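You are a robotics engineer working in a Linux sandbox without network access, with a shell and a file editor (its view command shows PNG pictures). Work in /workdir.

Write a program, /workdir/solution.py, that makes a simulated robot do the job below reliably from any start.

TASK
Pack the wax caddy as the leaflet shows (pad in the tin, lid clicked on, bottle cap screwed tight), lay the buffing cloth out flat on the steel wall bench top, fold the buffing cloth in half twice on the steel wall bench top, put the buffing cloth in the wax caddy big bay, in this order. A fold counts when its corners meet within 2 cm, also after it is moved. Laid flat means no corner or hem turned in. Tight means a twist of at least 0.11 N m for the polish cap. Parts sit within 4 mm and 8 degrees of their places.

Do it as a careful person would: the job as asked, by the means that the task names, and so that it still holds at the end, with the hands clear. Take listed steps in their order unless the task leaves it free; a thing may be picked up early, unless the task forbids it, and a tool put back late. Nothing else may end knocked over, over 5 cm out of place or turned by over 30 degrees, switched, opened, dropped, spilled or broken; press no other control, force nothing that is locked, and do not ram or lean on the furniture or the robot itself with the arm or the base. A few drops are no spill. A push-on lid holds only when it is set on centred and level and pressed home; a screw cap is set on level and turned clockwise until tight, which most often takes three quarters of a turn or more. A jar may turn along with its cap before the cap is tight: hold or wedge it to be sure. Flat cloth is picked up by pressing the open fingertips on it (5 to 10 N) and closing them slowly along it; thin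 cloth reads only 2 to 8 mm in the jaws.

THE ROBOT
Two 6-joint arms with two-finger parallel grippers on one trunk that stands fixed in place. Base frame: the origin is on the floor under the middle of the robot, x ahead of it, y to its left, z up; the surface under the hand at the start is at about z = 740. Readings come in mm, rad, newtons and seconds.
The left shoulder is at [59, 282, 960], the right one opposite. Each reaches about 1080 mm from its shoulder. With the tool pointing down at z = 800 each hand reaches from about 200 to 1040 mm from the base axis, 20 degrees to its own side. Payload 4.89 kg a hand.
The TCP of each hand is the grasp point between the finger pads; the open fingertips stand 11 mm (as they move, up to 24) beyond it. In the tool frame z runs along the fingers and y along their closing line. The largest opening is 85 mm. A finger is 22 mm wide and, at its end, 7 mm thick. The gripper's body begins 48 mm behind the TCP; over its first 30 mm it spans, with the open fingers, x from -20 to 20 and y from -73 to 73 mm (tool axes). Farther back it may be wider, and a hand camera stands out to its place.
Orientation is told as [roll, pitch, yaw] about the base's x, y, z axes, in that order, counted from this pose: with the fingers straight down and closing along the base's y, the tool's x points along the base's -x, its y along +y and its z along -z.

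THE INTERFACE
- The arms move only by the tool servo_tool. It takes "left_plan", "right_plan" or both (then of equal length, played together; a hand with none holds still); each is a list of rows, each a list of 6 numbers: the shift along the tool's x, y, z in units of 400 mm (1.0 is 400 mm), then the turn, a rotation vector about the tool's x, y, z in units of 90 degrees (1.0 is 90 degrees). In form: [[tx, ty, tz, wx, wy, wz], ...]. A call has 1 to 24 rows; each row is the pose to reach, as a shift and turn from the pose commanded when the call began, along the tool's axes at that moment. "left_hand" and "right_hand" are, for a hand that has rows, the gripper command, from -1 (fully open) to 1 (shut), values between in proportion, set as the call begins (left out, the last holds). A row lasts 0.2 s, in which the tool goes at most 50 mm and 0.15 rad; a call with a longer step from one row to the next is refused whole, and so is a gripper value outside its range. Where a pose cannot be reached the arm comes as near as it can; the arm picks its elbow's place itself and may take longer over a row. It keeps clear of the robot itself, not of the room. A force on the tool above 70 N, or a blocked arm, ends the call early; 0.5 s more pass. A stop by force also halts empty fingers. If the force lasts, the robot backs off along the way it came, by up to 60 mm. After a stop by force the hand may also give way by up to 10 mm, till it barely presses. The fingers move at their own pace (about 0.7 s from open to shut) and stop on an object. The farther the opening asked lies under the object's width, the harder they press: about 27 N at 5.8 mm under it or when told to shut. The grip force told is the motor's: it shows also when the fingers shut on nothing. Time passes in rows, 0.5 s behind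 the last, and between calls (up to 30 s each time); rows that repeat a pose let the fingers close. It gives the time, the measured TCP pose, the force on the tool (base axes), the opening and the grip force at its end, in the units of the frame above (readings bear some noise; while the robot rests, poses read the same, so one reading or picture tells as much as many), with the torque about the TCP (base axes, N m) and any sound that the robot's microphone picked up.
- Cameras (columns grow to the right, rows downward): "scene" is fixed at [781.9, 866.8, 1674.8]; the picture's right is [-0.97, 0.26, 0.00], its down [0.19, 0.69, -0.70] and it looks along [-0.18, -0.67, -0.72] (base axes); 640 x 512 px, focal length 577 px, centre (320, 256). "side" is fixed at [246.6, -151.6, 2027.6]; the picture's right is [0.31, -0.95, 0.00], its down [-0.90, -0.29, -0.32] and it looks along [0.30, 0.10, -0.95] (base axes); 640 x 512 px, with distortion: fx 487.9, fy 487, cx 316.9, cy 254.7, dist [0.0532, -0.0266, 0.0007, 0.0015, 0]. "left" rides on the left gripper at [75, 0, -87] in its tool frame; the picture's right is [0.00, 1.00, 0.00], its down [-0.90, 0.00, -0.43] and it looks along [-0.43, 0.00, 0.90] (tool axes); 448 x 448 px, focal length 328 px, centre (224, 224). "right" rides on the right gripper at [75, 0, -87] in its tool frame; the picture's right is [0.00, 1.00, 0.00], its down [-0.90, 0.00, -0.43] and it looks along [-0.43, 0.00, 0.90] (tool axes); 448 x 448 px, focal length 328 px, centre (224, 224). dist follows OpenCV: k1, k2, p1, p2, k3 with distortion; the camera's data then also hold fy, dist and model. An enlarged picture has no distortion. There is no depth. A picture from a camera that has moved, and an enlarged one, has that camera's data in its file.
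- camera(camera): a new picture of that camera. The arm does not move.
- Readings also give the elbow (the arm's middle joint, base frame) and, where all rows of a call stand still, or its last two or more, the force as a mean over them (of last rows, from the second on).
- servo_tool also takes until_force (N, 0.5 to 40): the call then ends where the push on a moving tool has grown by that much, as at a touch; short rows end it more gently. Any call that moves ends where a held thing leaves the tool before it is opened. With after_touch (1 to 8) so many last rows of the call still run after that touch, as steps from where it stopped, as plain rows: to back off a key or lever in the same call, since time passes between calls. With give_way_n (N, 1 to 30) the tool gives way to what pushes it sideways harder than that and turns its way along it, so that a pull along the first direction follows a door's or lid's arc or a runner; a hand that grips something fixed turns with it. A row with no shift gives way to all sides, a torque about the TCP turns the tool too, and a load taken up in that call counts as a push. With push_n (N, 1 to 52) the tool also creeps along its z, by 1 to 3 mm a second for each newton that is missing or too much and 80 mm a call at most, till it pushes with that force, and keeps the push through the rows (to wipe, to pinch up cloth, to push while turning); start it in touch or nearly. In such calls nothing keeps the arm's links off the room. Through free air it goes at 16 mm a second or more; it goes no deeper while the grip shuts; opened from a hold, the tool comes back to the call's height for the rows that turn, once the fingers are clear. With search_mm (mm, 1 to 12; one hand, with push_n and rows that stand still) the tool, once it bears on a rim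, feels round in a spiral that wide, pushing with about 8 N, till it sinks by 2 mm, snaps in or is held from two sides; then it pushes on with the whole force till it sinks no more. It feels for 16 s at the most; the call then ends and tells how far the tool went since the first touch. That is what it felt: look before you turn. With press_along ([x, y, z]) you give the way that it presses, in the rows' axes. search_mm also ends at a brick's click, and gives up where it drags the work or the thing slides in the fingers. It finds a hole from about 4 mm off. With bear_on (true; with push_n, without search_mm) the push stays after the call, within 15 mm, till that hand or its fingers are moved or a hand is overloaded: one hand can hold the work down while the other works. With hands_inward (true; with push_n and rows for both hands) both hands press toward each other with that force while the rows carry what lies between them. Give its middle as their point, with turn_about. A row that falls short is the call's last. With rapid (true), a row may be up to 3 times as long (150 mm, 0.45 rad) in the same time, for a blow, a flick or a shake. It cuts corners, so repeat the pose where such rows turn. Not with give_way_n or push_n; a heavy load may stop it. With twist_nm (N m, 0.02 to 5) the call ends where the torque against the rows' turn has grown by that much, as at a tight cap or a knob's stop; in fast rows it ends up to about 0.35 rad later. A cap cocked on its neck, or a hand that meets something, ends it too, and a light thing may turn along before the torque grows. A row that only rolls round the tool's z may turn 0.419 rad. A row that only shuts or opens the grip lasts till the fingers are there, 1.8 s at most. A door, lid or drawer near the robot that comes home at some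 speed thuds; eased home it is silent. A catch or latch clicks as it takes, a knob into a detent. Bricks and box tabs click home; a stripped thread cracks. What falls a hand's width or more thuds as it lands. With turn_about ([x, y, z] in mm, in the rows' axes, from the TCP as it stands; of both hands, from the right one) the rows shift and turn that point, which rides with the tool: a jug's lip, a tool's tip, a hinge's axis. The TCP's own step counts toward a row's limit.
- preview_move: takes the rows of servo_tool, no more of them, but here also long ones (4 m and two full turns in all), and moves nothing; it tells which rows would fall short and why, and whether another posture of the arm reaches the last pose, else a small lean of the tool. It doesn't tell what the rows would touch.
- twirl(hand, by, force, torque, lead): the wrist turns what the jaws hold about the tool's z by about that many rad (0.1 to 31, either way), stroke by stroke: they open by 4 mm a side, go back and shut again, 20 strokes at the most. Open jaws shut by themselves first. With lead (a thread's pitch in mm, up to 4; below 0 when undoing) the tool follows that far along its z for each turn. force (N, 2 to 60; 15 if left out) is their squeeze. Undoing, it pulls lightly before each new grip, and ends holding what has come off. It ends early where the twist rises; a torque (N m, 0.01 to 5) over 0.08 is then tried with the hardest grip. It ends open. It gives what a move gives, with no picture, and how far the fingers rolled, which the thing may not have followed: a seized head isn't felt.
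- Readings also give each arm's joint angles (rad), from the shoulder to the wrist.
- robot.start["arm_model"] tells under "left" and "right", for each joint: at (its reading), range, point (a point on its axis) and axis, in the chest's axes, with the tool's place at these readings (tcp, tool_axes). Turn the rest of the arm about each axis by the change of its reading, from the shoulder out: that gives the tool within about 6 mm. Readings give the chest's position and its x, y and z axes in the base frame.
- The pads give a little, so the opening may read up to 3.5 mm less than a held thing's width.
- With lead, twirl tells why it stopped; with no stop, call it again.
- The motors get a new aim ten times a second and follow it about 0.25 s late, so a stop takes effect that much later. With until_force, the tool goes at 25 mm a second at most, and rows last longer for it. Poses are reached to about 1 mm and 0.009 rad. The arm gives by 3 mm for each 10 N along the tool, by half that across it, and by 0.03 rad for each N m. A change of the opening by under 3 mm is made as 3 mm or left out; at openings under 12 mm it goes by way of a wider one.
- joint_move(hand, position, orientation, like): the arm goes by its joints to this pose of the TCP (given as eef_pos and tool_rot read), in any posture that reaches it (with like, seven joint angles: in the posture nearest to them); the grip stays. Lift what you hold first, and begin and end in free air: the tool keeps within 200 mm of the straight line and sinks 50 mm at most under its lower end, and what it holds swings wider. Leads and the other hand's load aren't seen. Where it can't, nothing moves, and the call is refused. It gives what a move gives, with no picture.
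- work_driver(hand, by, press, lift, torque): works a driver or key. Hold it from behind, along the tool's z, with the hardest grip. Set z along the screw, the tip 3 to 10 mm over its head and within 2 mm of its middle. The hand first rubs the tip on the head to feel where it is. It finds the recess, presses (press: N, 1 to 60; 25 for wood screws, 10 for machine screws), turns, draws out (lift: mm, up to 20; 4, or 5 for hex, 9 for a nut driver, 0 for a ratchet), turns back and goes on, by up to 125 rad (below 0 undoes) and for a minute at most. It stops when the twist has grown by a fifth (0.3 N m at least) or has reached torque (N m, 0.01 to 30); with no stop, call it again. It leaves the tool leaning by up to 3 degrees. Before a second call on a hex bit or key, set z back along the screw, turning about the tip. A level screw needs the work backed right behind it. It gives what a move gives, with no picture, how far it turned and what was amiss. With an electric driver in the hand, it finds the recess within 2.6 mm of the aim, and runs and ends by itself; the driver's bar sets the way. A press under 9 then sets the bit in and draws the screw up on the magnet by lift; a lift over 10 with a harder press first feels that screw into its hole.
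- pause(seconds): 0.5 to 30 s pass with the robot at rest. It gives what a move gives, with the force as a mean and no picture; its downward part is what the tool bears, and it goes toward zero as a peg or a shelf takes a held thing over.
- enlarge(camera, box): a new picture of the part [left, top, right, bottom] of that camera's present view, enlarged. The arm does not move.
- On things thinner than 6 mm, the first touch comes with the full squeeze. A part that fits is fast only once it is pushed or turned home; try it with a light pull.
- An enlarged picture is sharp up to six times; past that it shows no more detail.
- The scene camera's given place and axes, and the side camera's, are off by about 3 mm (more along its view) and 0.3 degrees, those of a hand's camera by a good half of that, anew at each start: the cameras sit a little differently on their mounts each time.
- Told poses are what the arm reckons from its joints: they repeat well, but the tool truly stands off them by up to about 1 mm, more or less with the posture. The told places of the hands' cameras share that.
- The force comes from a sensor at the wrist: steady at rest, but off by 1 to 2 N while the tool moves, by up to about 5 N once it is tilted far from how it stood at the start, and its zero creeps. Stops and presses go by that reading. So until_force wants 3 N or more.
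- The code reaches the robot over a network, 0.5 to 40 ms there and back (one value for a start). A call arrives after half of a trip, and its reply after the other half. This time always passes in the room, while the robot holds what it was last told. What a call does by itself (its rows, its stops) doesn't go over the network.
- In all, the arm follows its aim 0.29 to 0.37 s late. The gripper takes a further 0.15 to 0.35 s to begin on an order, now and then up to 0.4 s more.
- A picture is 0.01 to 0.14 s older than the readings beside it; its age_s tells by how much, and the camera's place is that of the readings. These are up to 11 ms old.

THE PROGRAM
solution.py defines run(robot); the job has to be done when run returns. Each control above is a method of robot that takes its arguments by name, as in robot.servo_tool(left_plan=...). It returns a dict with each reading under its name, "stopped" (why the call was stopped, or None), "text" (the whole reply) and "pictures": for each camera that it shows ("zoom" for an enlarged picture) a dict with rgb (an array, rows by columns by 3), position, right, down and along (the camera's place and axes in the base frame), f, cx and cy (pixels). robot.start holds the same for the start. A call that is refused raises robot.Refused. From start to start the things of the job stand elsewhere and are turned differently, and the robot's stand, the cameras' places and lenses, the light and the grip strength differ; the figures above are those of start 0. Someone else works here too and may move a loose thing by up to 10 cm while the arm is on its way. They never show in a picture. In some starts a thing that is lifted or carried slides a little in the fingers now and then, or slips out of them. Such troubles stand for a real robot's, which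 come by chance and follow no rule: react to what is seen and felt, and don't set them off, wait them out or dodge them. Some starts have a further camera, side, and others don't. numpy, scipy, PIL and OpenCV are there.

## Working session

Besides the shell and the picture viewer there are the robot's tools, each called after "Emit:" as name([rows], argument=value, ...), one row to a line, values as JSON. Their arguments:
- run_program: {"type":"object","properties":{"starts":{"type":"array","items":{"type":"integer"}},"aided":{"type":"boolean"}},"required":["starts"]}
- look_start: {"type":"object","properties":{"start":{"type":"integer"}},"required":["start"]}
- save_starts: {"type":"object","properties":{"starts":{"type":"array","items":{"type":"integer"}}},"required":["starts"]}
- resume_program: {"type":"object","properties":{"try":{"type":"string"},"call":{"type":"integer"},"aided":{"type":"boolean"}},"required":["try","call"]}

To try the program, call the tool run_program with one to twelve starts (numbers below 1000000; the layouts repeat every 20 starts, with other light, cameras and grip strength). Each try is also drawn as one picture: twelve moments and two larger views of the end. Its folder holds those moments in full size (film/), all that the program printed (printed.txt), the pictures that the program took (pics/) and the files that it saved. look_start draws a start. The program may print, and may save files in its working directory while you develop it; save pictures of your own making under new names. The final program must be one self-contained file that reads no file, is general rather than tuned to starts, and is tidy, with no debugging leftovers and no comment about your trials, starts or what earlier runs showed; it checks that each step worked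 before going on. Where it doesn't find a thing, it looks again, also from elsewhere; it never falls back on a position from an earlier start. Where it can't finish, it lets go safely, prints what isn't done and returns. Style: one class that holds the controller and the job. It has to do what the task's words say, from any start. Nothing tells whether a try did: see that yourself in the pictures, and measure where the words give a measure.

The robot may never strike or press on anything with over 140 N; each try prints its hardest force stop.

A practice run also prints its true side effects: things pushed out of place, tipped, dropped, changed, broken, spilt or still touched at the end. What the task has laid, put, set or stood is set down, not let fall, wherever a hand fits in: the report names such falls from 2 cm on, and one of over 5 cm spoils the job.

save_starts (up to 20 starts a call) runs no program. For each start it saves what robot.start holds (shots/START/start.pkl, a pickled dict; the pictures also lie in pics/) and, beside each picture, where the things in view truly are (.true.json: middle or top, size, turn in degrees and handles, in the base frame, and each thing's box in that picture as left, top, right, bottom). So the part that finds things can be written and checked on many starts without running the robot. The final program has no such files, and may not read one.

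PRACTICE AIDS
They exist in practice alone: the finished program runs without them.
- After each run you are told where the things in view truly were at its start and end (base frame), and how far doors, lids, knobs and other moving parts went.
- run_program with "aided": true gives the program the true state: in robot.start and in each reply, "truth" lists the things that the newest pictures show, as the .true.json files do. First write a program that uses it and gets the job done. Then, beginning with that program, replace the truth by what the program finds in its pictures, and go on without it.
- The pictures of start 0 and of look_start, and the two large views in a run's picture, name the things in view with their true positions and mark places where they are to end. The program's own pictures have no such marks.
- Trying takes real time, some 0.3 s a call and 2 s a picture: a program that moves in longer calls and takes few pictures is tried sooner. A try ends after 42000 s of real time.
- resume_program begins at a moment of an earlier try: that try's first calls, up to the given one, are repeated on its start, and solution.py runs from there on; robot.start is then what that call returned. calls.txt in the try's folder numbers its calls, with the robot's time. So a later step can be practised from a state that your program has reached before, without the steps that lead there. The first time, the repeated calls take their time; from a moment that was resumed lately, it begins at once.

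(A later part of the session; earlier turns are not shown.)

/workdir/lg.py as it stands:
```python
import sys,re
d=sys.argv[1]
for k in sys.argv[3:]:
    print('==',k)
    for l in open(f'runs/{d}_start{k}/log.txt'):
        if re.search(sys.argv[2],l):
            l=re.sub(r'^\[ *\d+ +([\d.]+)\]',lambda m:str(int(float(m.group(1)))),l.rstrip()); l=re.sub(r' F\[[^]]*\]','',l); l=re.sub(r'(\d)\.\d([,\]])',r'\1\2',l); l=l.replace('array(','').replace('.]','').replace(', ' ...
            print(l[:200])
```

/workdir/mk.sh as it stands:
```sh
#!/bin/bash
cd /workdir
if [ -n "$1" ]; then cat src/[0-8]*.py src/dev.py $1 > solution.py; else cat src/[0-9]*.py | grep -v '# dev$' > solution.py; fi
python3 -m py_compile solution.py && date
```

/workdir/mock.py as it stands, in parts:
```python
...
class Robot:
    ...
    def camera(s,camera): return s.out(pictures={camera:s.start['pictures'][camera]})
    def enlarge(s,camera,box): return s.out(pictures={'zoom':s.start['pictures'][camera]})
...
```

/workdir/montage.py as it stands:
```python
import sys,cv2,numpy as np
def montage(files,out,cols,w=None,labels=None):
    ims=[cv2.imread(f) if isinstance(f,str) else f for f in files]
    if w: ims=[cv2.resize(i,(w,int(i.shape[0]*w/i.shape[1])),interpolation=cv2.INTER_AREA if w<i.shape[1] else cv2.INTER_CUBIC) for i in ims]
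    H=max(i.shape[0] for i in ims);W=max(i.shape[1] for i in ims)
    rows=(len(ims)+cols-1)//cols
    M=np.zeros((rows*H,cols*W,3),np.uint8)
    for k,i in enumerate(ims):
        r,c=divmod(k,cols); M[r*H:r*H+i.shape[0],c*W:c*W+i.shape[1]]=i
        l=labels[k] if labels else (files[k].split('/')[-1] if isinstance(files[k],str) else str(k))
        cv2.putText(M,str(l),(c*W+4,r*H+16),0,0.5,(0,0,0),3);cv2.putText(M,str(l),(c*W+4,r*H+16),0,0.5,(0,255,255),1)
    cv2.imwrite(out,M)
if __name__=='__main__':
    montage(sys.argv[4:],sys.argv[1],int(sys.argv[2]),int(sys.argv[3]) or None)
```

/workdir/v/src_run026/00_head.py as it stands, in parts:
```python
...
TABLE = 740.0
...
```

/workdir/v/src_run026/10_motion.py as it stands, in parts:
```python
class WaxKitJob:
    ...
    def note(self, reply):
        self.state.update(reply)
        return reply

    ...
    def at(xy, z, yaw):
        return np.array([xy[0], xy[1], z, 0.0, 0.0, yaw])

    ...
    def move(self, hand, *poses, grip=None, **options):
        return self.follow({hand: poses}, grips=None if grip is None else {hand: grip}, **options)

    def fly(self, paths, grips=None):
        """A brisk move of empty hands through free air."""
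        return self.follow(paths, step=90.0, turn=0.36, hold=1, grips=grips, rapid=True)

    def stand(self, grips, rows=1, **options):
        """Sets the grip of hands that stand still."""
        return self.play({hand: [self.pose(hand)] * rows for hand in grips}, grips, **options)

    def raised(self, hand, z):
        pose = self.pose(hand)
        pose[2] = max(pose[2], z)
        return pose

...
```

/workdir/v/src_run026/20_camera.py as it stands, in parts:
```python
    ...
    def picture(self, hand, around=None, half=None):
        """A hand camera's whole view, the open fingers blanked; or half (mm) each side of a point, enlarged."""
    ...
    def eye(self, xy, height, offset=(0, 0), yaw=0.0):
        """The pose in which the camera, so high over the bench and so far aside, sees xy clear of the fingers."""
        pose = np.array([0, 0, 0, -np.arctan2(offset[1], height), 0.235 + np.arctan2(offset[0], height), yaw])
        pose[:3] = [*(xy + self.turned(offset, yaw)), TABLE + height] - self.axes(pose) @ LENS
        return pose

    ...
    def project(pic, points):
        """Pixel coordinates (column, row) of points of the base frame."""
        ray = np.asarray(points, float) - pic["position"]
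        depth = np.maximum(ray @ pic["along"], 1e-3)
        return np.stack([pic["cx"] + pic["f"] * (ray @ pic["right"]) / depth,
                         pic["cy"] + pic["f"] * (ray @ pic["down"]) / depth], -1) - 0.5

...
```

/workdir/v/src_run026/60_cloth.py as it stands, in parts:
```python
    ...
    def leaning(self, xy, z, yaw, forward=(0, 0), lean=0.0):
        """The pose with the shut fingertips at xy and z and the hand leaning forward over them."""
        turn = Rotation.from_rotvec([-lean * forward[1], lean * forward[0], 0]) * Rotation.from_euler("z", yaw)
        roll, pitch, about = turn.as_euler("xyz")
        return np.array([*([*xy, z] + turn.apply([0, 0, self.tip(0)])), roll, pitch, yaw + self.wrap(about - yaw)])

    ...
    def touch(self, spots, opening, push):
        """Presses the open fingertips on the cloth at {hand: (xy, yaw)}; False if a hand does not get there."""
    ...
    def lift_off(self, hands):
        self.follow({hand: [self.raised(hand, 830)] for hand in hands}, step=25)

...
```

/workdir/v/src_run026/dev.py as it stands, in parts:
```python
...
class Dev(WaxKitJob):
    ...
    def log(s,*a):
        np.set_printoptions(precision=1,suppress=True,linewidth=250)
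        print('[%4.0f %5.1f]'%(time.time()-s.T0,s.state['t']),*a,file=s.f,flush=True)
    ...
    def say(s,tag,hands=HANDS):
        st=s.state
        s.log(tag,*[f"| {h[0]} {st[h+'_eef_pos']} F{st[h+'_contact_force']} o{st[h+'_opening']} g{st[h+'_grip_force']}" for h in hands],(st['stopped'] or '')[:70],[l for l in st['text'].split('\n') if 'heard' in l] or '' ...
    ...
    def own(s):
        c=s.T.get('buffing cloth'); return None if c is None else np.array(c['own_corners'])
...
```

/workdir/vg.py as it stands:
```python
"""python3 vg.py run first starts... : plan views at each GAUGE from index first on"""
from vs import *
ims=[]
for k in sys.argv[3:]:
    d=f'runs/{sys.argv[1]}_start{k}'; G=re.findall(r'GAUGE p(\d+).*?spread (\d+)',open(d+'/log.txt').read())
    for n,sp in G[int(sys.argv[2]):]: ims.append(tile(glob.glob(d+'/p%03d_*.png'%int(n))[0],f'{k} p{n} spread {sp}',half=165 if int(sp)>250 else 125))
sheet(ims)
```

View /workdir/m1.png

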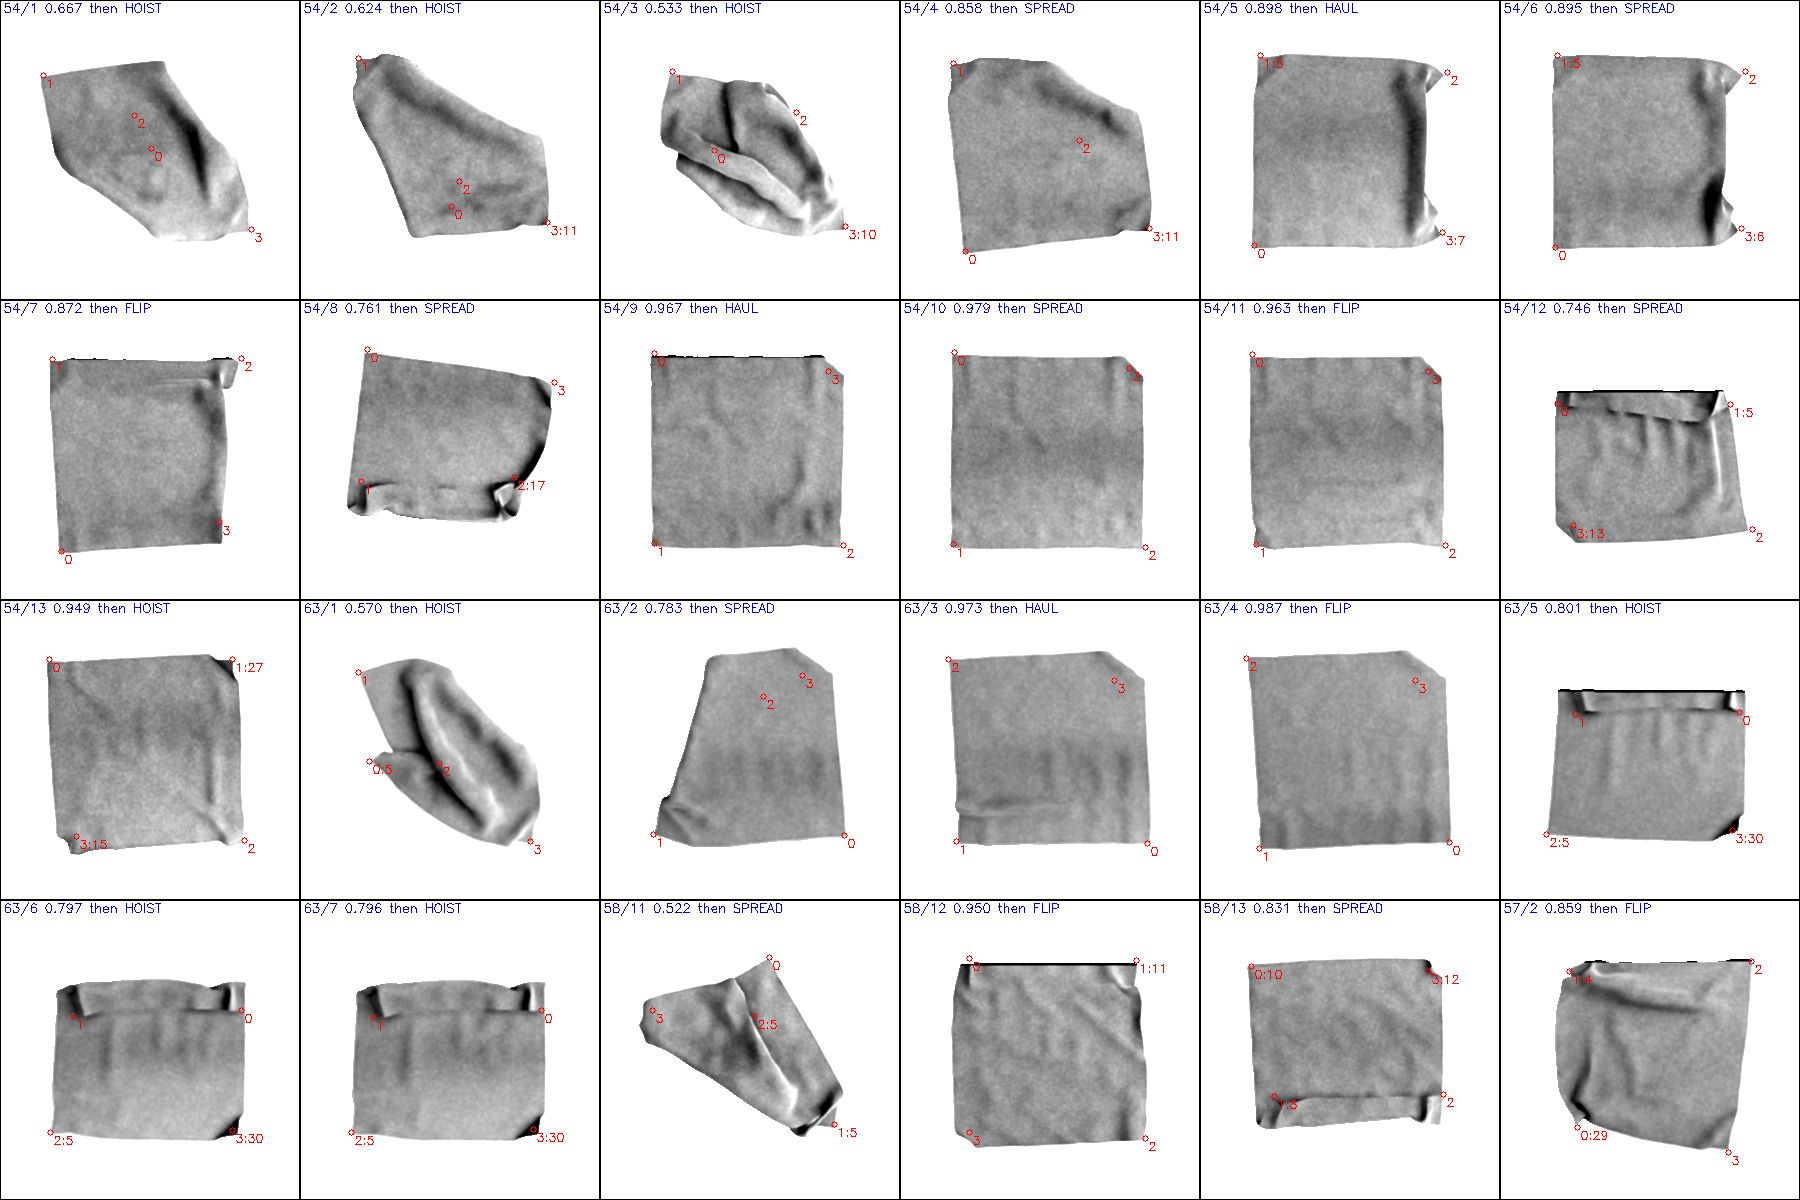

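```bash
cd /workdir && python3 - <<'E'
import re
for run,ks in(('026',range(52,64)),):
  for k in ks:
    L=open(f'runs/{run}_start{k}/log.txt').read().split('\n'); i0=[i for i,l in enumerate(L) if 'VIEW' in l]
    for a,b in zip(i0,i0[1:]):
        blk=L[a:b]; t=' '.join(blk)
        if 'SPREAD' in t or 'FLIP' in t:
            v=re.search(r'VIEW p\d+ ([\d.]+) \S+ \S+ (.*?) \[\[',blk[0]); nxt=re.search(r'VIEW p\d+ ([\d.]+)',L[b]).group(1)
            o=lambda tag:next(('/'.join('%s,%s'%(x,y.split('.')[0]) for x,y in re.findall(r' o([\d.]+) g([\d.]+)',l)) for l in blk if tag in l),'-')
            print(k,v.group(1),v.group(2)[:24],'FLIP' if 'FLIP' in t else 'SP',re.search(r'pair (.*?) \[',t).group(1),'shut',o('shut'),'lift',o('lifted'),(re.search(r'taut \d+',t) or ['-'])[0],o('taut'),'TRAIL' if 'trailed' in t else '','BLOCKED' if 'blocked' in t else '','->',nxt)
E
sed -n 1,200p exps/v2.py | grep -n -i -A14 'def hoist\|def shake\|def grab' | head -60
```

```text
52 0.373 0.3T0 1.5T2 3.4 4.4 6.7 SP 1.5 0.3 + 0.4 shut 2.9,12/6.5,7 lift 2.9,12/0.0,23 - - TRAIL  -> 0.344
52 0.279 1.5T2 2.4 2.7 5.3 10.0 SP 1.5 2.4 + 0.3 shut 2.4,9/3.6,30 lift 2.4,9/3.6,29 taut 262 2.4,9/3.6,29 TRAIL  -> 0.459
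52 0.459 0.4T1 1.7T0 2.1T2 4.0 7. SP 2.1 0.4 + 0.4 shut 6.5,8/2.9,11 lift 2.4,30/2.9,11 taut 185 2.4,29/2.4,20   -> 0.915
53 0.729 0.3T1 0.5T2 1.2T3 5.5 SP 0.5 0.3 + 0.0 shut 2.9,5/3.6,6 lift 2.9,5/1.7,31 taut 201 2.9,5/1.7,31   -> 0.956
53 0.956 0.7T1 1.3T3 1.3T0 4.5T2 SP 1.3 1.3 + 0.1 shut 2.4,30/2.4,30 lift 2.4,30/2.4,30 taut 213 2.4,31/2.4,31   -> 0.984
54 0.858 0.6T1 1.1T0 2.3T3 6.5 SP 2.3 1.1 + 0.1 shut 3.2,4/2.4,25 lift 2.9,4/2.4,25 taut 198 2.9,4/2.4,26   -> 0.898
54 0.895 0.3T2 1.8T1 2.0T0 2.5T3  SP 0.3 1.8 + 0.4 shut 2.9,28/2.4,28 lift 2.9,28/2.4,28 taut 198 2.9,28/2.4,29   -> 0.872
54 0.872 0.5T2 1.2T1 1.9T0 6.1 6. FLIP 0.5 1.2 + 0.2 shut 2.9,28/2.9,6 lift 2.9,28/2.9,5 taut 198 2.9,29/2.9,5   -> 0.761
54 0.761 0.9T0 2.6T3 7.5 7.6 SP 2.6 0.9 + 0.1 shut 2.4,12/2.9,7 lift 2.4,12/2.9,7 taut 198 2.4,12/2.9,7   -> 0.967
54 0.979 1.3T0 1.4T2 3.2T1 4.6 5. SP 1.4 3.2 + 0.1 shut 2.9,8/2.4,28 lift 2.9,7/2.4,29 taut 213 2.9,7/2.4,28   -> 0.963
54 0.963 1.7T2 1.7T0 3.0T1 4.9 5. FLIP 3.0 1.7 + 0.9 shut 2.4,28/2.9,6 lift 2.4,28/2.9,7 taut 212 2.4,28/2.9,6   -> 0.746
54 0.746 1.0T2 5.6 5.8 5.8 7.2 SP 1.0 5.8 + 0.4 shut 2.4,5/3.5,4 lift 2.4,5/3.2,4 taut 210 1.9,4/3.2,4   -> 0.949
55 0.723 0.5T3 0.8T1 1.0T0 5.1 5. SP 0.8 1.0 + 0.4 shut 2.4,6/2.4,15 lift 1.9,3/2.4,15 taut 217 2.4,4/2.4,15   -> 0.979
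56 0.499 0.2T0 2.7T2 3.1 4.7 5.5T SP 0.2 2.7 + 0.8 shut 1.6,2/3.2,34 lift 0.8,0/3.2,33 taut 262 0.8,0/3.2,33 TRAIL  -> 0.294
56 0.312 0.9T0 3.2T3 5.8 7.3 7.9 SP 3.2 0.9 + 0.2 shut 2.7,15/2.4,34 lift 2.4,14/2.4,33 taut 169 2.4,15/2.4,33   -> 0.968
57 0.589 0.6T3 0.7T2 0.9T1 3.0T0  SP 0.7 0.9 + 0.6 shut 1.9,38/2.6,33 lift 1.9,38/2.6,32 taut 189 1.9,37/2.6,32   -> 0.859
57 0.859 0.5T3 1.6T2 3.4 6.6T1 9. FLIP 1.6 0.5 + 0.5 shut 2.6,38/2.6,37 lift 2.6,37/2.6,37 taut 212 2.6,37/2.6,37   -> 0.799
57 0.799 1.6T1 2.3T0 4.4 5.0 SP 1.6 2.3 + 0.0 shut 2.6,38/2.6,37 lift 2.6,37/2.6,38 taut 212 2.6,38/2.6,38   -> 0.989
58 0.522 0.6T0 1.2T1 4.4 4.7 6.2 SP 3.2 0.6 + 0.4 shut 2.8,10/4.7,5 lift 2.5,11/2.5,24 taut 197 2.5,11/2.5,24   -> 0.950
58 0.950 2.1T1 2.4T2 4.2T0 5.0 5. FLIP 2.4 2.1 + 0.8 shut 2.8,10/2.8,9 lift 2.8,10/2.8,9 taut 213 2.8,10/2.8,9   -> 0.831
59 0.747 2.4T0 2.8T1 4.2 4.3 5.6 SP 4.2 2.4 + 0.2 shut 1.2,7/2.4,25 lift 0.0,0/2.4,25 - - TRAIL  -> 0.507
60 0.703 0.6T2 0.9T3 1.0T1 5.2 SP 0.6 1.0 + 0.1 shut 3.8,6/2.6,11 lift 2.6,33/1.9,9 taut 209 2.6,34/2.6,10   -> 0.904
60 0.904 0.6T3 1.2T1 1.2T2 4.2 FLIP 1.2 1.2 + 0.1 shut 2.6,34/2.6,33 lift 2.6,34/2.6,34 taut 213 2.6,33/2.6,33   -> 0.843
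60 0.843 1.0T3 1.8T0 2.3 7.3 8.1 SP 1.0 1.8 + 0.0 shut 2.6,34/2.6,34 lift 2.6,33/2.6,34 taut 214 2.6,33/2.6,33   -> 0.989
61 0.545 0.5T0 0.8T3 5.3 6.5 6.6 SP 2.8 0.5 + 0.3 shut 2.9,10/1.2,5 lift 2.9,9/1.2,4 taut 200 2.9,9/0.0,0 TRAIL  -> 0.363
61 0.745 2.1T0 2.9 3.0 3.5 3.6 SP 2.9 2.1 + 0.6 shut 2.0,40/2.3,40 lift 2.0,40/2.3,40 taut 198 2.0,40/2.3,40   -> 0.817
61 0.817 1.5T0 3.3 3.4 5.4 6.9 FLIP 3.3 1.5 + 0.4 shut 0.9,41/2.9,5 lift 0.0,33/2.9,4 - - TRAIL  -> 0.367
62 0.464 1.0 1.1T2 2.4T3 4.9 5.2 SP 2.4 1.0 + 0.4 shut 3.2,11/5.9,5 lift 2.9,8/0.0,26 - - TRAIL  -> 0.503
63 0.783 1.1T0 1.6T1 3.1 5.0 5.9 SP 1.1 3.6 + 0.2 shut 2.3,33/2.0,38 lift 2.3,33/2.0,38 taut 198 2.3,33/2.0,38   -> 0.973
63 0.987 0.8T2 0.9T1 1.4T0 2.4 4. FLIP 1.4 0.9 + 0.0 shut 2.3,39/2.3,39 lift 2.3,39/2.3,38 taut 213 2.3,38/2.3,38   -> 0.801
63 0.397 1.3T2 1.3T0 4.3 4.9 5.0 SP 1.3 1.3 + 0.6 shut 7.3,5/2.3,12 lift 0.0,26/2.3,12 - - TRAIL  -> 0.441
```

```bash
cd /workdir && python3 lg.py 026 'GAUGE|raised|regripped|hung|laid' 53 55 56 57 60 | cut -c1-170 | grep -v 'hung |\|laid |' | sed -E 's/ mid .*//' | awk 'BEGIN{n=0} /^==/{print;n=0;next} /GAUGE/{n++} n>=2{print}'; python3 vg.py 026 1 53 55 56 57 60
```

```text
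== 53
523 GAUGE p74 size [304.8 152] spread 300 [[714,85,741],[418,77,741],[414,84,741],[708,86,743]]
535 raised | l [564,72,791] o2.9 g5.5 | r [567,-53,790] o4.3 g10.5
535    raised [[696,87,741],[440,78,741],[436,84,741],[689,86,743]] 781.0
539 regripped | l [564,72,773] o4.1 g31.0 | r [567,-53,790] o4.3 g11.2
539    regripped [[681,97,741],[448,82,741],[447,88,741],[673,96,743]] 780.0
543    hung [[749,78,752],[737,69,753],[740,80,761],[750,80,766]] 910.0
547    laid [[649,82,743],[647,70,741],[628,87,744],[638,84,747]] 772.0
558 GAUGE p80 size [159.9 154] spread 25 [[649,82,743],[647,70,741],[629,87,744],[638,84,746]]
578 GAUGE p83 size [162.2 158] spread 24 [[651,78,742],[649,72,741],[631,88,745],[637,79,747]]
610 GAUGE p86 size [164.8 165. ] spread 23 [[637,-289,753],[634,-282,746],[619,-297,749],[637,-304,751]]
== 55
442 GAUGE p61 size [302. 152 spread 301 [[413,84,741],[419,85,743],[714,88,741],[709,83,741]]
454 raised | l [563,74,791] o3.2 g10.9 | r [564,-51,789] o3.2 g37.0
454    raised [[435,87,741],[442,88,743],[692,89,742],[689,85,741]] 783.0
458 regripped | l [563,74,773] o4.1 g37.0 | r [564,-51,789] o3.2 g37.1
458    regripped [[446,92,741],[452,92,743],[679,95,741],[680,89,741]] 781.0
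462    hung [[727,79,754],[728,83,765],[746,85,761],[745,74,754]] 910.0
466    laid [[646,81,741],[629,85,741],[638,90,741],[647,77,742]] 771.0
477 GAUGE p67 size [159.9 154] spread 21 [[647,81,741],[629,85,741],[639,89,741],[648,77,742]]
505 GAUGE p70 size [159.  164] spread 27 [[624,-343,745],[620,-358,745],[625,-357,748],[643,-344,747]]
== 56
550 GAUGE p85 size [300.9 152] spread 296 [[311,121,741],[604,127,743],[607,132,745],[312,130,744]]
558 raised | l [461,117,792] o2.4 g34.1 | r [462,-7,790] o2.7 g33.4
558    raised [[330,118,741],[587,129,743],[588,134,745],[332,127,744]] 782.0
563 regripped | l [461,117,774] o3.5 g33.9 | r [462,-7,790] o2.7 g34.3
563    regripped [[345,129,741],[585,128,742],[575,141,744],[347,136,744]] 781.0
567    hung [[629,116,758],[659,110,752],[673,131,768],[623,122,763]] 910.0
570    laid [[535,119,743],[550,112,743],[534,134,742],[528,127,741]] 771.0
581 GAUGE p91 size [162.1 154] spread 27 [[535,119,743],[551,112,743],[535,134,743],[529,127,741]]
612 GAUGE p94 size [154.  161] spread 29 [[528,-239,748],[545,-232,749],[521,-249,749],[520,-244,747]]
== 57
473 GAUGE p70 size [306.7 151] spread 301 [[656,72,741],[650,86,741],[355,89,743],[363,83,743]]
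481 raised | l [502,72,792] o2.6 g37.6 | r [502,-48,790] o2.9 g37.2
481    raised [[643,66,741],[629,81,741],[374,89,744],[375,79,743]] 783.0
485 regripped | l [501,73,774] o3.5 g37.9 | r [503,-48,790] o2.9 g37.4
485    regripped [[632,74,741],[616,89,741],[388,94,743],[387,83,742]] 783.0
489    hung [[698,53,746],[696,73,761],[665,73,759],[687,58,752]] 911.0
492    laid [[592,60,741],[575,81,742],[568,79,741],[584,55,741]] 772.0
503 GAUGE p76 size [166.3 157] spread 30 [[592,60,741],[576,81,742],[569,79,741],[585,55,741]]
531 GAUGE p79 size [160.1 167] spread 31 [[534,-295,746],[518,-321,747],[510,-312,745],[536,-296,745]]
== 60
526 GAUGE p79 size [302.  152] spread 296 [[412,84,741],[707,87,743],[708,88,752],[418,87,743]]
534 raised | l [562,74,792] o2.6 g33.4 | r [562,-51,790] o3.2 g34.2
534    raised [[425,79,741],[695,80,742],[688,87,750],[437,84,743]] 782.0
539 regripped | l [561,73,774] o3.5 g33.9 | r [562,-51,790] o3.2 g33.9
539    regripped [[432,83,741],[685,85,741],[676,92,748],[446,88,743]] 780.0
542    hung [[741,68,744],[752,69,747],[769,82,765],[734,82,765]] 910.0
546    laid [[654,69,741],[655,71,743],[636,87,747],[622,85,741]] 771.0
557 GAUGE p85 size [166.1 153] spread 36 [[655,69,741],[655,70,743],[637,87,747],[623,85,741]]
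588 GAUGE p88 size [155.9 173] spread 33 [[623,-288,747],[627,-290,751],[609,-310,754],[606,-315,748]]
```

View /workdir/m1.png

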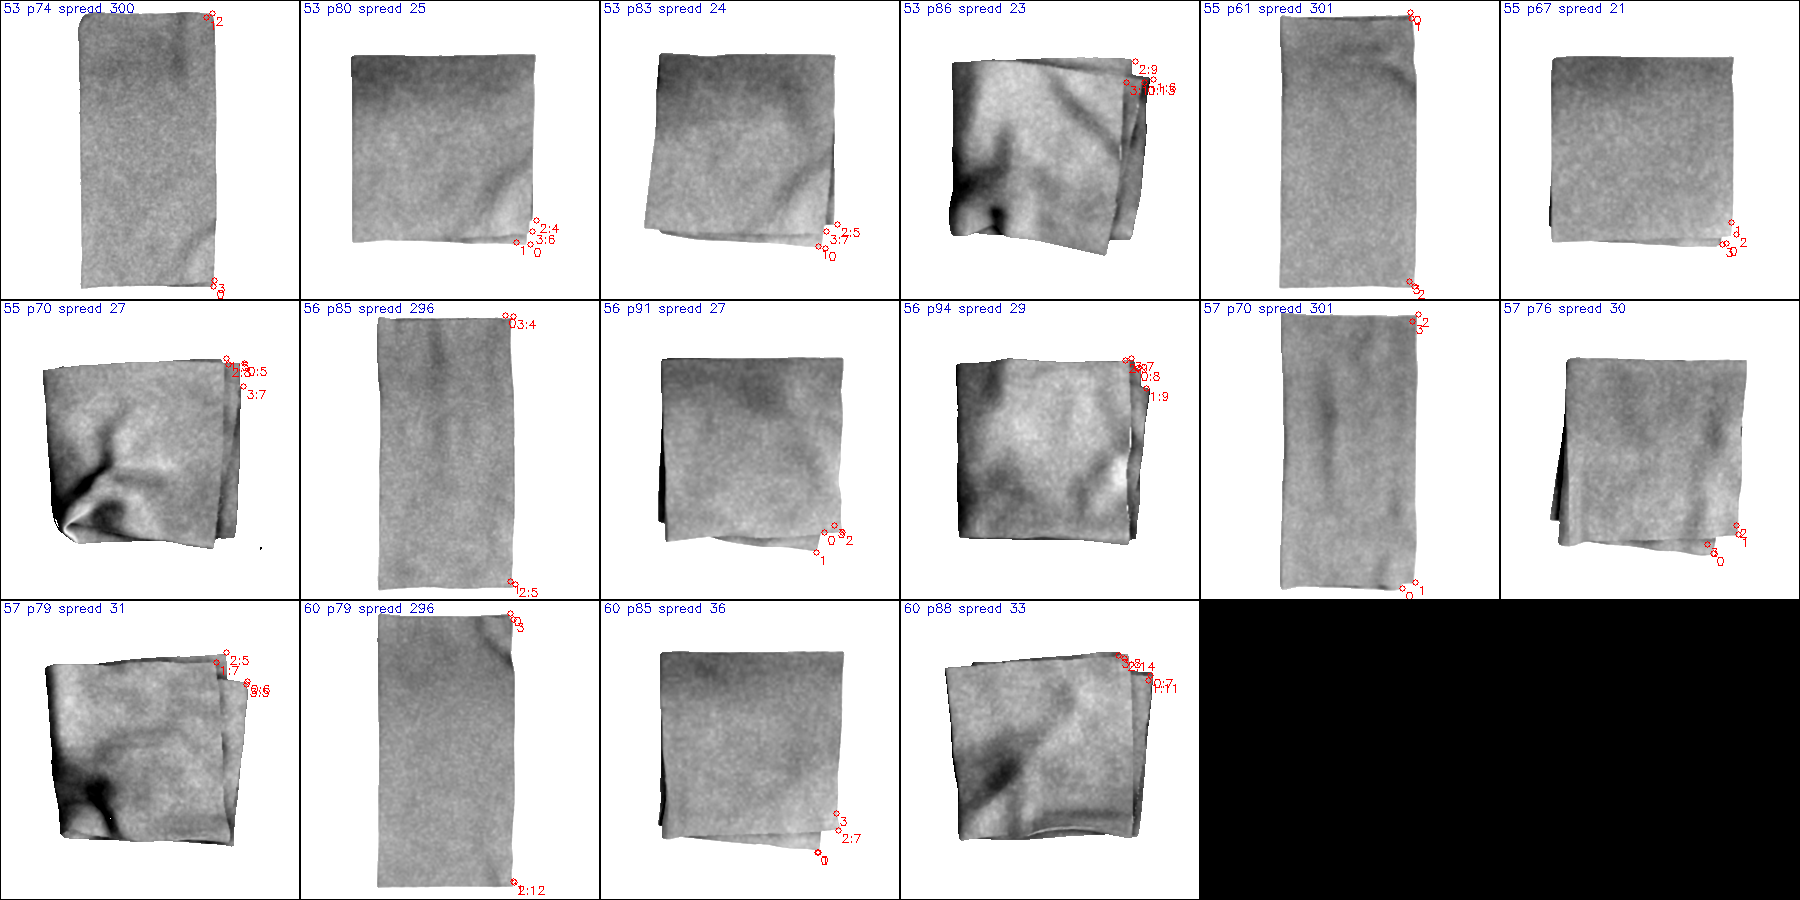

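```bash
cd /workdir
cat exps/fold2_regrip.py; cat lr.py; cat variants.txt; ls runs | tail -20
```

```text
def variant():
    L=open('/workdir/variants.txt').read().strip().split('\n'); open('/workdir/variants.txt','w').write('\n'.join(L[1:])+'\n'); return eval('dict(%s)'%L[0]),L[0]
def run(robot):
    s=Dev(robot); s.leaflet=np.array([[786.,-260],[786,160]]); bay=np.array([641.,-430]); V,txt=variant(); s.log('VAR',txt); g=V.get
    def peek(name,p,half=130):
        c=dict(position=np.array(CAM['position']),right=np.array(CAM['right']),down=np.array(CAM['down']),along=np.array(CAM['along']),f=CAM['f'],cx=CAM['cx'],cy=CAM['cy'])
        m=s.project(c,p); r=half*c['f']/np.linalg.norm(c['position']-p)
        pic=s.note(robot.enlarge(camera='scene',box=[int(v) for v in (*(m-r),*(m+r))]))['pictures']['zoom']; s.n+=1; cv2.imwrite('p%03d_%s.png'%(s.n,name),pic['rgb'][:,:,::-1]); report(name)
    def report(name):
        O=s.own(); s.log('  ',name,'spread %.0f'%np.linalg.norm(O-O[:,None],axis=2).max(),O.astype(int).tolist(),s.T['buffing cloth']['top_z'])
    def top(name,hand,xy):
        s.fly({hand:[s.raised(hand,900),s.eye(xy,330,(-120,0))]},{hand:85}); s.picture(hand,[*xy,742],125); report(name)
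    CAM=s.note(robot.camera(camera='scene'))['pictures']['scene']
    x=481+g('dx',0); spots={'left':(np.array([x,50-g('il',16)]),-QUARTER),'right':(np.array([x+g('skew',0),-99+g('ir',8)]),QUARTER)}
    both=lambda v:dict.fromkeys(HANDS,v)
    s.fly({'left':[s.at([480,330],1000,-QUARTER)],'right':[s.at([450,-150],950,QUARTER)]})
    N=g('n',7); M=g('m'); lxy,lyaw=spots['left']; rxy,ryaw=spots['right']; up=g('up',25); G=g('g',50)
    def jaw(name): s.picture('left',s.pose('left')[:3]+[0,14,-20],48); s.say(name); report(name)
    def rise(hands,dz): s.follow({h:[s.pose(h)+[0,0,dz,0,0,0]] for h in hands},step=12)
    if M in 'DF':
        s.touch(spots,36,N); s.stand(both(0),rows=2,push_n=N); rise(HANDS,up); jaw('lifted'); s.stand({'left':G}); jaw('opened')
        if M=='D': s.move('left',s.at(lxy,TABLE+g('h',10)+s.tip(0),lyaw),step=12); s.stand({'left':0}); depth=up-g('h',10)+2
        else: s.move('left',s.at(lxy,TABLE+6+s.tip(G),lyaw),step=12); s.stand({'left':G},rows=3,push_n=N); jaw('pressed'); s.stand({'left':0},rows=2,push_n=N); depth=up+10
    else:
        s.fly({'left':[s.at(lxy+[0,30],860,lyaw)]},{'left':G}); s.touch({'right':spots['right']},36,N); s.stand({'right':0},rows=2,push_n=N); rise(['right'],up)
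        s.move('left',s.at(lxy,800,lyaw),s.at(lxy,TABLE+6+s.tip(G),lyaw),step=25); s.stand({'left':G},rows=3,push_n=N); jaw('pressed'); s.stand({'left':G/2},rows=2,push_n=N); jaw('half'); s.stand({'left':0},rows=2,push_n=N); depth=(G-36)/2
    jaw('shut')
    hang=(CLOTH-36)/2; fw=np.array([1.,0]); last=np.array([g('lx',555.),-24.]); L=g('lean',.6); W=lxy[1]-rxy[1]+g('taut',1); mid=(lxy+rxy)/2
    def both_at(xy,z,lean=0):
        P={h:s.leaning(xy+[0,SIDE[h]*W/2],z,spots[h][1],fw,lean) for h in HANDS}; P['left'][:3]+=depth*s.axes(P['left'])[:,2]; return P
    def go(way): W_=[both_at(*w) for w in way]; s.follow({h:[p[h] for p in W_] for h in HANDS},step=25)
    go([(mid,TABLE+hang+25),(last-(hang+110)*fw,TABLE+hang+25)]); jaw('hung'); peek('hung',np.array([*(last-(hang+110)*fw),820]),110)
    go([(last-back*fw,TABLE+z,lean) for back,z,lean in ((hang+85,hang-5,0),(hang-20,.4*hang+depth/2,L),(25,25+depth*np.cos(L),L),(0,10+depth*np.cos(L),L))]); jaw('laid')
    s.stand(both(24)); s.follow({h:[s.pose(h)+[*(a*fw),up,0,0,0] for a,up in ((g('off',25),20),(g('off',25)+10,85))] for h in HANDS},step=20)
    s.fly({'left':[s.raised('left',900),s.at([400,330],1000,-QUARTER)]})
    top('FOLD2','right',last-55*fw)
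    if g('carry'): mids,size=s.gauge('right',last-50*fw,140)
    how=g('carry')
    if not how: return
    if how[0]=='O':
        O=s.cloth[(s.cloth@[1,-1]).argmax()]; O=mids[2]+mids[3]-mids.mean(0); h0=s.bearing(O-mids.mean(0)); p0=O-g('b',34)*s.unit(O-mids.mean(0)); f=s.unit([1,-1]); pf=bay+(106-g('b',34))*f; straight=330
    else:
        h0=s.bearing(mids[3]-mids[1]); p0=mids[3]-g('b',14)*s.unit(mids[3]-mids[1]); f=np.array([0,-1.]); pf=bay+(75-g('b',14))*f; straight=240
    G=g('cg',36); N=g('cn',7); s.touch({'right':(p0,h0)},G,N); s.stand({'right':0},rows=2,push_n=N); s.say('cshut',['right'])
    if how[1]=='l':
        pts=[p0,p0+s.turned([30,0],h0),pf-straight*f,pf]; P=np.concatenate([np.linspace(a,b,int(np.linalg.norm(b-a)/20)+2)[1:] for a,b in zip(pts,pts[1:])]); tail=p0-s.turned([70,0],h0); rows=[s.leaning(p0,760,h0)]
        for p in P:
            d=s.unit(p-tail); tail=p-70*d; r=np.linalg.norm(p-pf)
            rows.append(s.leaning(p,np.interp(r,[0,60,straight-70,straight],[760,800,800,760]),s.bearing(d)))
        k=len(rows)-8; s.move('right',*rows[:k],step=25); s.say('rim',['right']); peek('rim',np.array([*rows[k][:2],780]),170); s.move('right',*rows[k:],step=25)
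    else:
        H=190 if how[0]=='O' else 140; y=s.bearing(f)
        s.move('right',s.leaning(p0-s.turned([H/2,0],h0),TABLE+H+35,h0),s.leaning(pf-(H+90)*f,TABLE+H+35,y),step=25); s.say('chung',['right']); peek('chung',np.array([*(pf-(H+90)*f),830]),170)
        s.move('right',*(s.leaning(pf-back*f,z,y) for back,z in ((H+40,TABLE+H+5),(60,805),(15,775),(0,760))),step=25)
    s.say('in bay',['right']); peek('bay',np.array([*bay,760]),170)
    if g('press'):
        s.move('right',s.leaning(pf,749,s.pose('right')[5])); s.stand({'right':G+g('press')},rows=3,push_n=5)
    else: s.stand({'right':30})
    s.lift_off(['right']); top('END','right',bay)
"""python3 lr.py runs... : short log of resume experiments"""
import sys,re,glob
for r in sys.argv[1:]:
  for d in sorted(glob.glob(f'runs/{r}_start*')):
    print('==',d[5:])
    for l in open(d+'/log.txt'):
        if 'GAUGE' in l: l=l[:l.index('spread')]+'\n'
        l=re.sub(r'^\[[^]]*\] *','',l.rstrip()); l=re.sub(r' \[[^]]*\] F\[[^]]*\]','',l); print(' ',l.replace(', ',',')[:150])

019_start50
019_start51
020_start9
021_start9
022_start9
023_start9
024_start9
025_start9
026_start52
026_start53
026_start54
026_start55
026_start56
026_start57
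026_start58
026_start59
026_start60
026_start61
026_start62
026_start63
```

```bash
cd /workdir && cat > exps/zlay.py <<'E'
def variant():
    L=open('/workdir/variants.txt').read().strip().split('\n'); open('/workdir/variants.txt','w').write('\n'.join(L[1:])+'\n'); return eval('dict(%s)'%L[0]),L[0]
def run(robot):
    s=Dev(robot); s.leaflet=np.array([[786.,-260],[786,160]]); bay=np.array([641.,-430]); V,txt=variant(); s.log('VAR',txt); g=V.get
    s.caddy={'bay':bay}
    def peek(name,p,half=170):
        c=dict(position=np.array(CAM['position']),right=np.array(CAM['right']),down=np.array(CAM['down']),along=np.array(CAM['along']),f=CAM['f'],cx=CAM['cx'],cy=CAM['cy'])
        m=s.project(c,p); r=half*c['f']/np.linalg.norm(c['position']-p)
        pic=s.note(robot.enlarge(camera='scene',box=[int(v) for v in (*(m-r),*(m+r))]))['pictures']['zoom']; s.n+=1; cv2.imwrite('p%03d_%s.png'%(s.n,name),pic['rgb'][:,:,::-1]); report(name)
    def report(name):
        O=s.own(); s.log('  ',name,'spread %.0f'%np.linalg.norm(O-O[:,None],axis=2).max(),O.astype(int).tolist(),s.T['buffing cloth']['top_z'])
    def top(name,hand,xy):
        s.fly({hand:[s.raised(hand,900),s.eye(xy,330,(-120,0))]},{hand:85}); s.picture(hand,[*xy,742],125); report(name)
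    CAM=s.note(robot.camera(camera='scene'))['pictures']['scene']; report('start'); O=s.own(); far=O[:,0]>481
    H='right'; G=g('g',72); N=g('n',7); e=g('e',14); xe=O[far,0].mean(); y=-24.5+g('dy',0); back=np.array([-1.,0]); LM=g('lean',1.1)
    s.fly({'left':[s.at([400,500],1000,0)],'right':[s.at([500,-100],950,0)]})
    s.touch({H:(np.array([xe-e,y]),0.)},G,N); s.stand({H:0},rows=2,push_n=N); s.say('shut',[H]); peek('shut',np.array([500,y,780]))
    P=lambda x,h,l,yy=y:s.leaning((x,yy),TABLE+h,0.,back,l)
    xa=g('xa',690.); Lh=297-e
    s.move(H,P(xe-e-10,50,.3*LM),P(xe-e-40,150,.8*LM),P(xe-e-40,230,LM),P(xa-20,Lh+15,LM),step=25); s.say('hung',[H]); peek('hung',np.array([xa-20,y,880]),200)
    h=g('h',110); xb=xa-g('run',270)
    s.move(H,P(xa-50,Lh-25,LM),P(xa-170,160,LM),P(xb,h,LM),step=25); s.say('half',[H]); peek('half',np.array([xb+100,y,800]))
    O=s.own(); xe2=O[~far,0].mean(); dy=O[~far,1].mean()-s.T0y if False else 0
    xt=xe2-e+g('dx',0); xF=xe2-150
    s.move(H,P(xF-10,h+15,.8*LM),P(xF+55,95,.55*LM),step=20); peek('over',np.array([xF+50,y,800]))
    s.move(H,P(xt-25,45,.25*LM),P(xt,12,0),step=15); s.say('down',[H]); peek('down',np.array([xF+70,y,780]))
    s.move(H,P(xt,7,0)); s.stand({H:0},rows=1,push_n=5); s.stand({H:G+g('more',2)},rows=4,push_n=5); s.say('open',[H]); s.lift_off([H]); peek('off',np.array([xF+70,y,780]))
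    top('FOLD2',H,np.array([xF+75,y]))
E
echo "g=72" > variants.txt; ./mk.sh exps/zlay.py
```

```text
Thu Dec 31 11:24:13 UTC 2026
```

Emit:
resume_program(try="014_start9", call=112, aided=true)

```text
start 9: the program ran to its end; ended at 206 s after 22 calls; force stops 0; side effects: wx pad on the floor; wx lid on the floor; picture: runs/027_start9/film.png
truly, at the start (base frame, mm): paste wax tin middle [349.0, 9.0, 759.0], turned -133.0 degrees; polish bottle middle [599.0, 415.0, 784.0], turned -73.0 degrees; detail brush middle [533.0, 104.0, 778.0], turned 96.0 degrees; applicator pad middle [615.0, 2.0, 748.0], turned 41.0 degrees; wax tin lid middle [465.0, -93.0, 752.0], turned 160.0 degrees; polish cap middle [410.0, 306.0, 748.0], turned 168.0 degrees; buffing cloth middle [750.0, 256.0, 756.0], its own corners [[792.0, 294.0, 741.0], [835.0, 230.0, 764.0], [659.0, 217.0, 742.0], [714.0, 344.0, 741.0]], 30% lying open; steel wall bench top top [630.0, -95.0, 740.0], turned -90.0 degrees; wax caddy big bay top [641.0, -430.0, 744.0], turned -90.0 degrees; wax caddy middle [680.0, -430.0, 755.0], turned -90.0 degrees; leaflet middle [883.0, -51.0, 873.0], turned -100.0 degrees
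truly, at the end (base frame, mm): paste wax tin middle [339.0, -217.0, 767.0], turned -179.0 degrees; polish bottle middle [419.0, 671.0, 759.0], turned 2.0 degrees; detail brush middle [507.0, 520.0, 753.0], turned 76.0 degrees; applicator pad middle [327.0, -774.0, 8.0], turned 29.0 degrees; wax tin lid middle [311.0, -839.0, 12.0], turned 164.0 degrees; polish cap middle [591.0, 729.0, 749.0], turned -84.0 degrees; buffing cloth middle [517.0, -18.0, 748.0], its own corners [[592.0, 68.0, 744.0], [577.0, -42.0, 744.0], [589.0, -46.0, 744.0], [593.0, -20.0, 744.0]], 25% lying open; steel wall bench top top [630.0, -95.0, 740.0], turned -90.0 degrees; wax caddy big bay top [641.0, -430.0, 744.0], turned -90.0 degrees; wing nut middle [560.0, 720.0, 750.0], turned -90.0 degrees; air cleaner lid middle [640.0, 750.0, 746.0], turned -90.0 degrees; leaflet middle [883.0, -51.0, 873.0], turned -100.0 degrees
```

```bash
cd /workdir; python3 lr.py 027; python3 montage.py m1.png 4 450 runs/027_start9/p0*.png
```

```text
== 027_start9
  VAR g=72
  start spread 302 [[330,53,742],[627,52,745],[632,48,742],[335,48,741]] 754.0
  shut | r o4.5 g12.2
  shut spread 295 [[342,54,742],[629,18,745],[634,13,745],[347,49,741]] 770.0
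  hung | r o4.5 g12.5
  hung spread 281 [[658,11,754],[704,1,1028],[716,-14,1028],[673,1,764]] 1054.0
  half | r o4.5 g12.2
  half spread 182 [[588,78,744],[458,-2,840],[468,-19,841],[596,-13,742]] 868.0
  over spread 120 [[580,76,743],[527,-5,807],[535,-17,805],[584,-15,742]] 860.0
  down | r o4.5 g12.4
  down spread 116 [[589,72,744],[576,-39,744],[587,-44,745],[592,-18,742]] 780.0
  open | r o73.9 g0.1
  off spread 114 [[592,68,744],[577,-42,744],[589,-46,744],[593,-20,744]] 776.0
  FOLD2 spread 114 [[592,68,744],[577,-42,744],[589,-46,744],[593,-20,744]] 776.0
```

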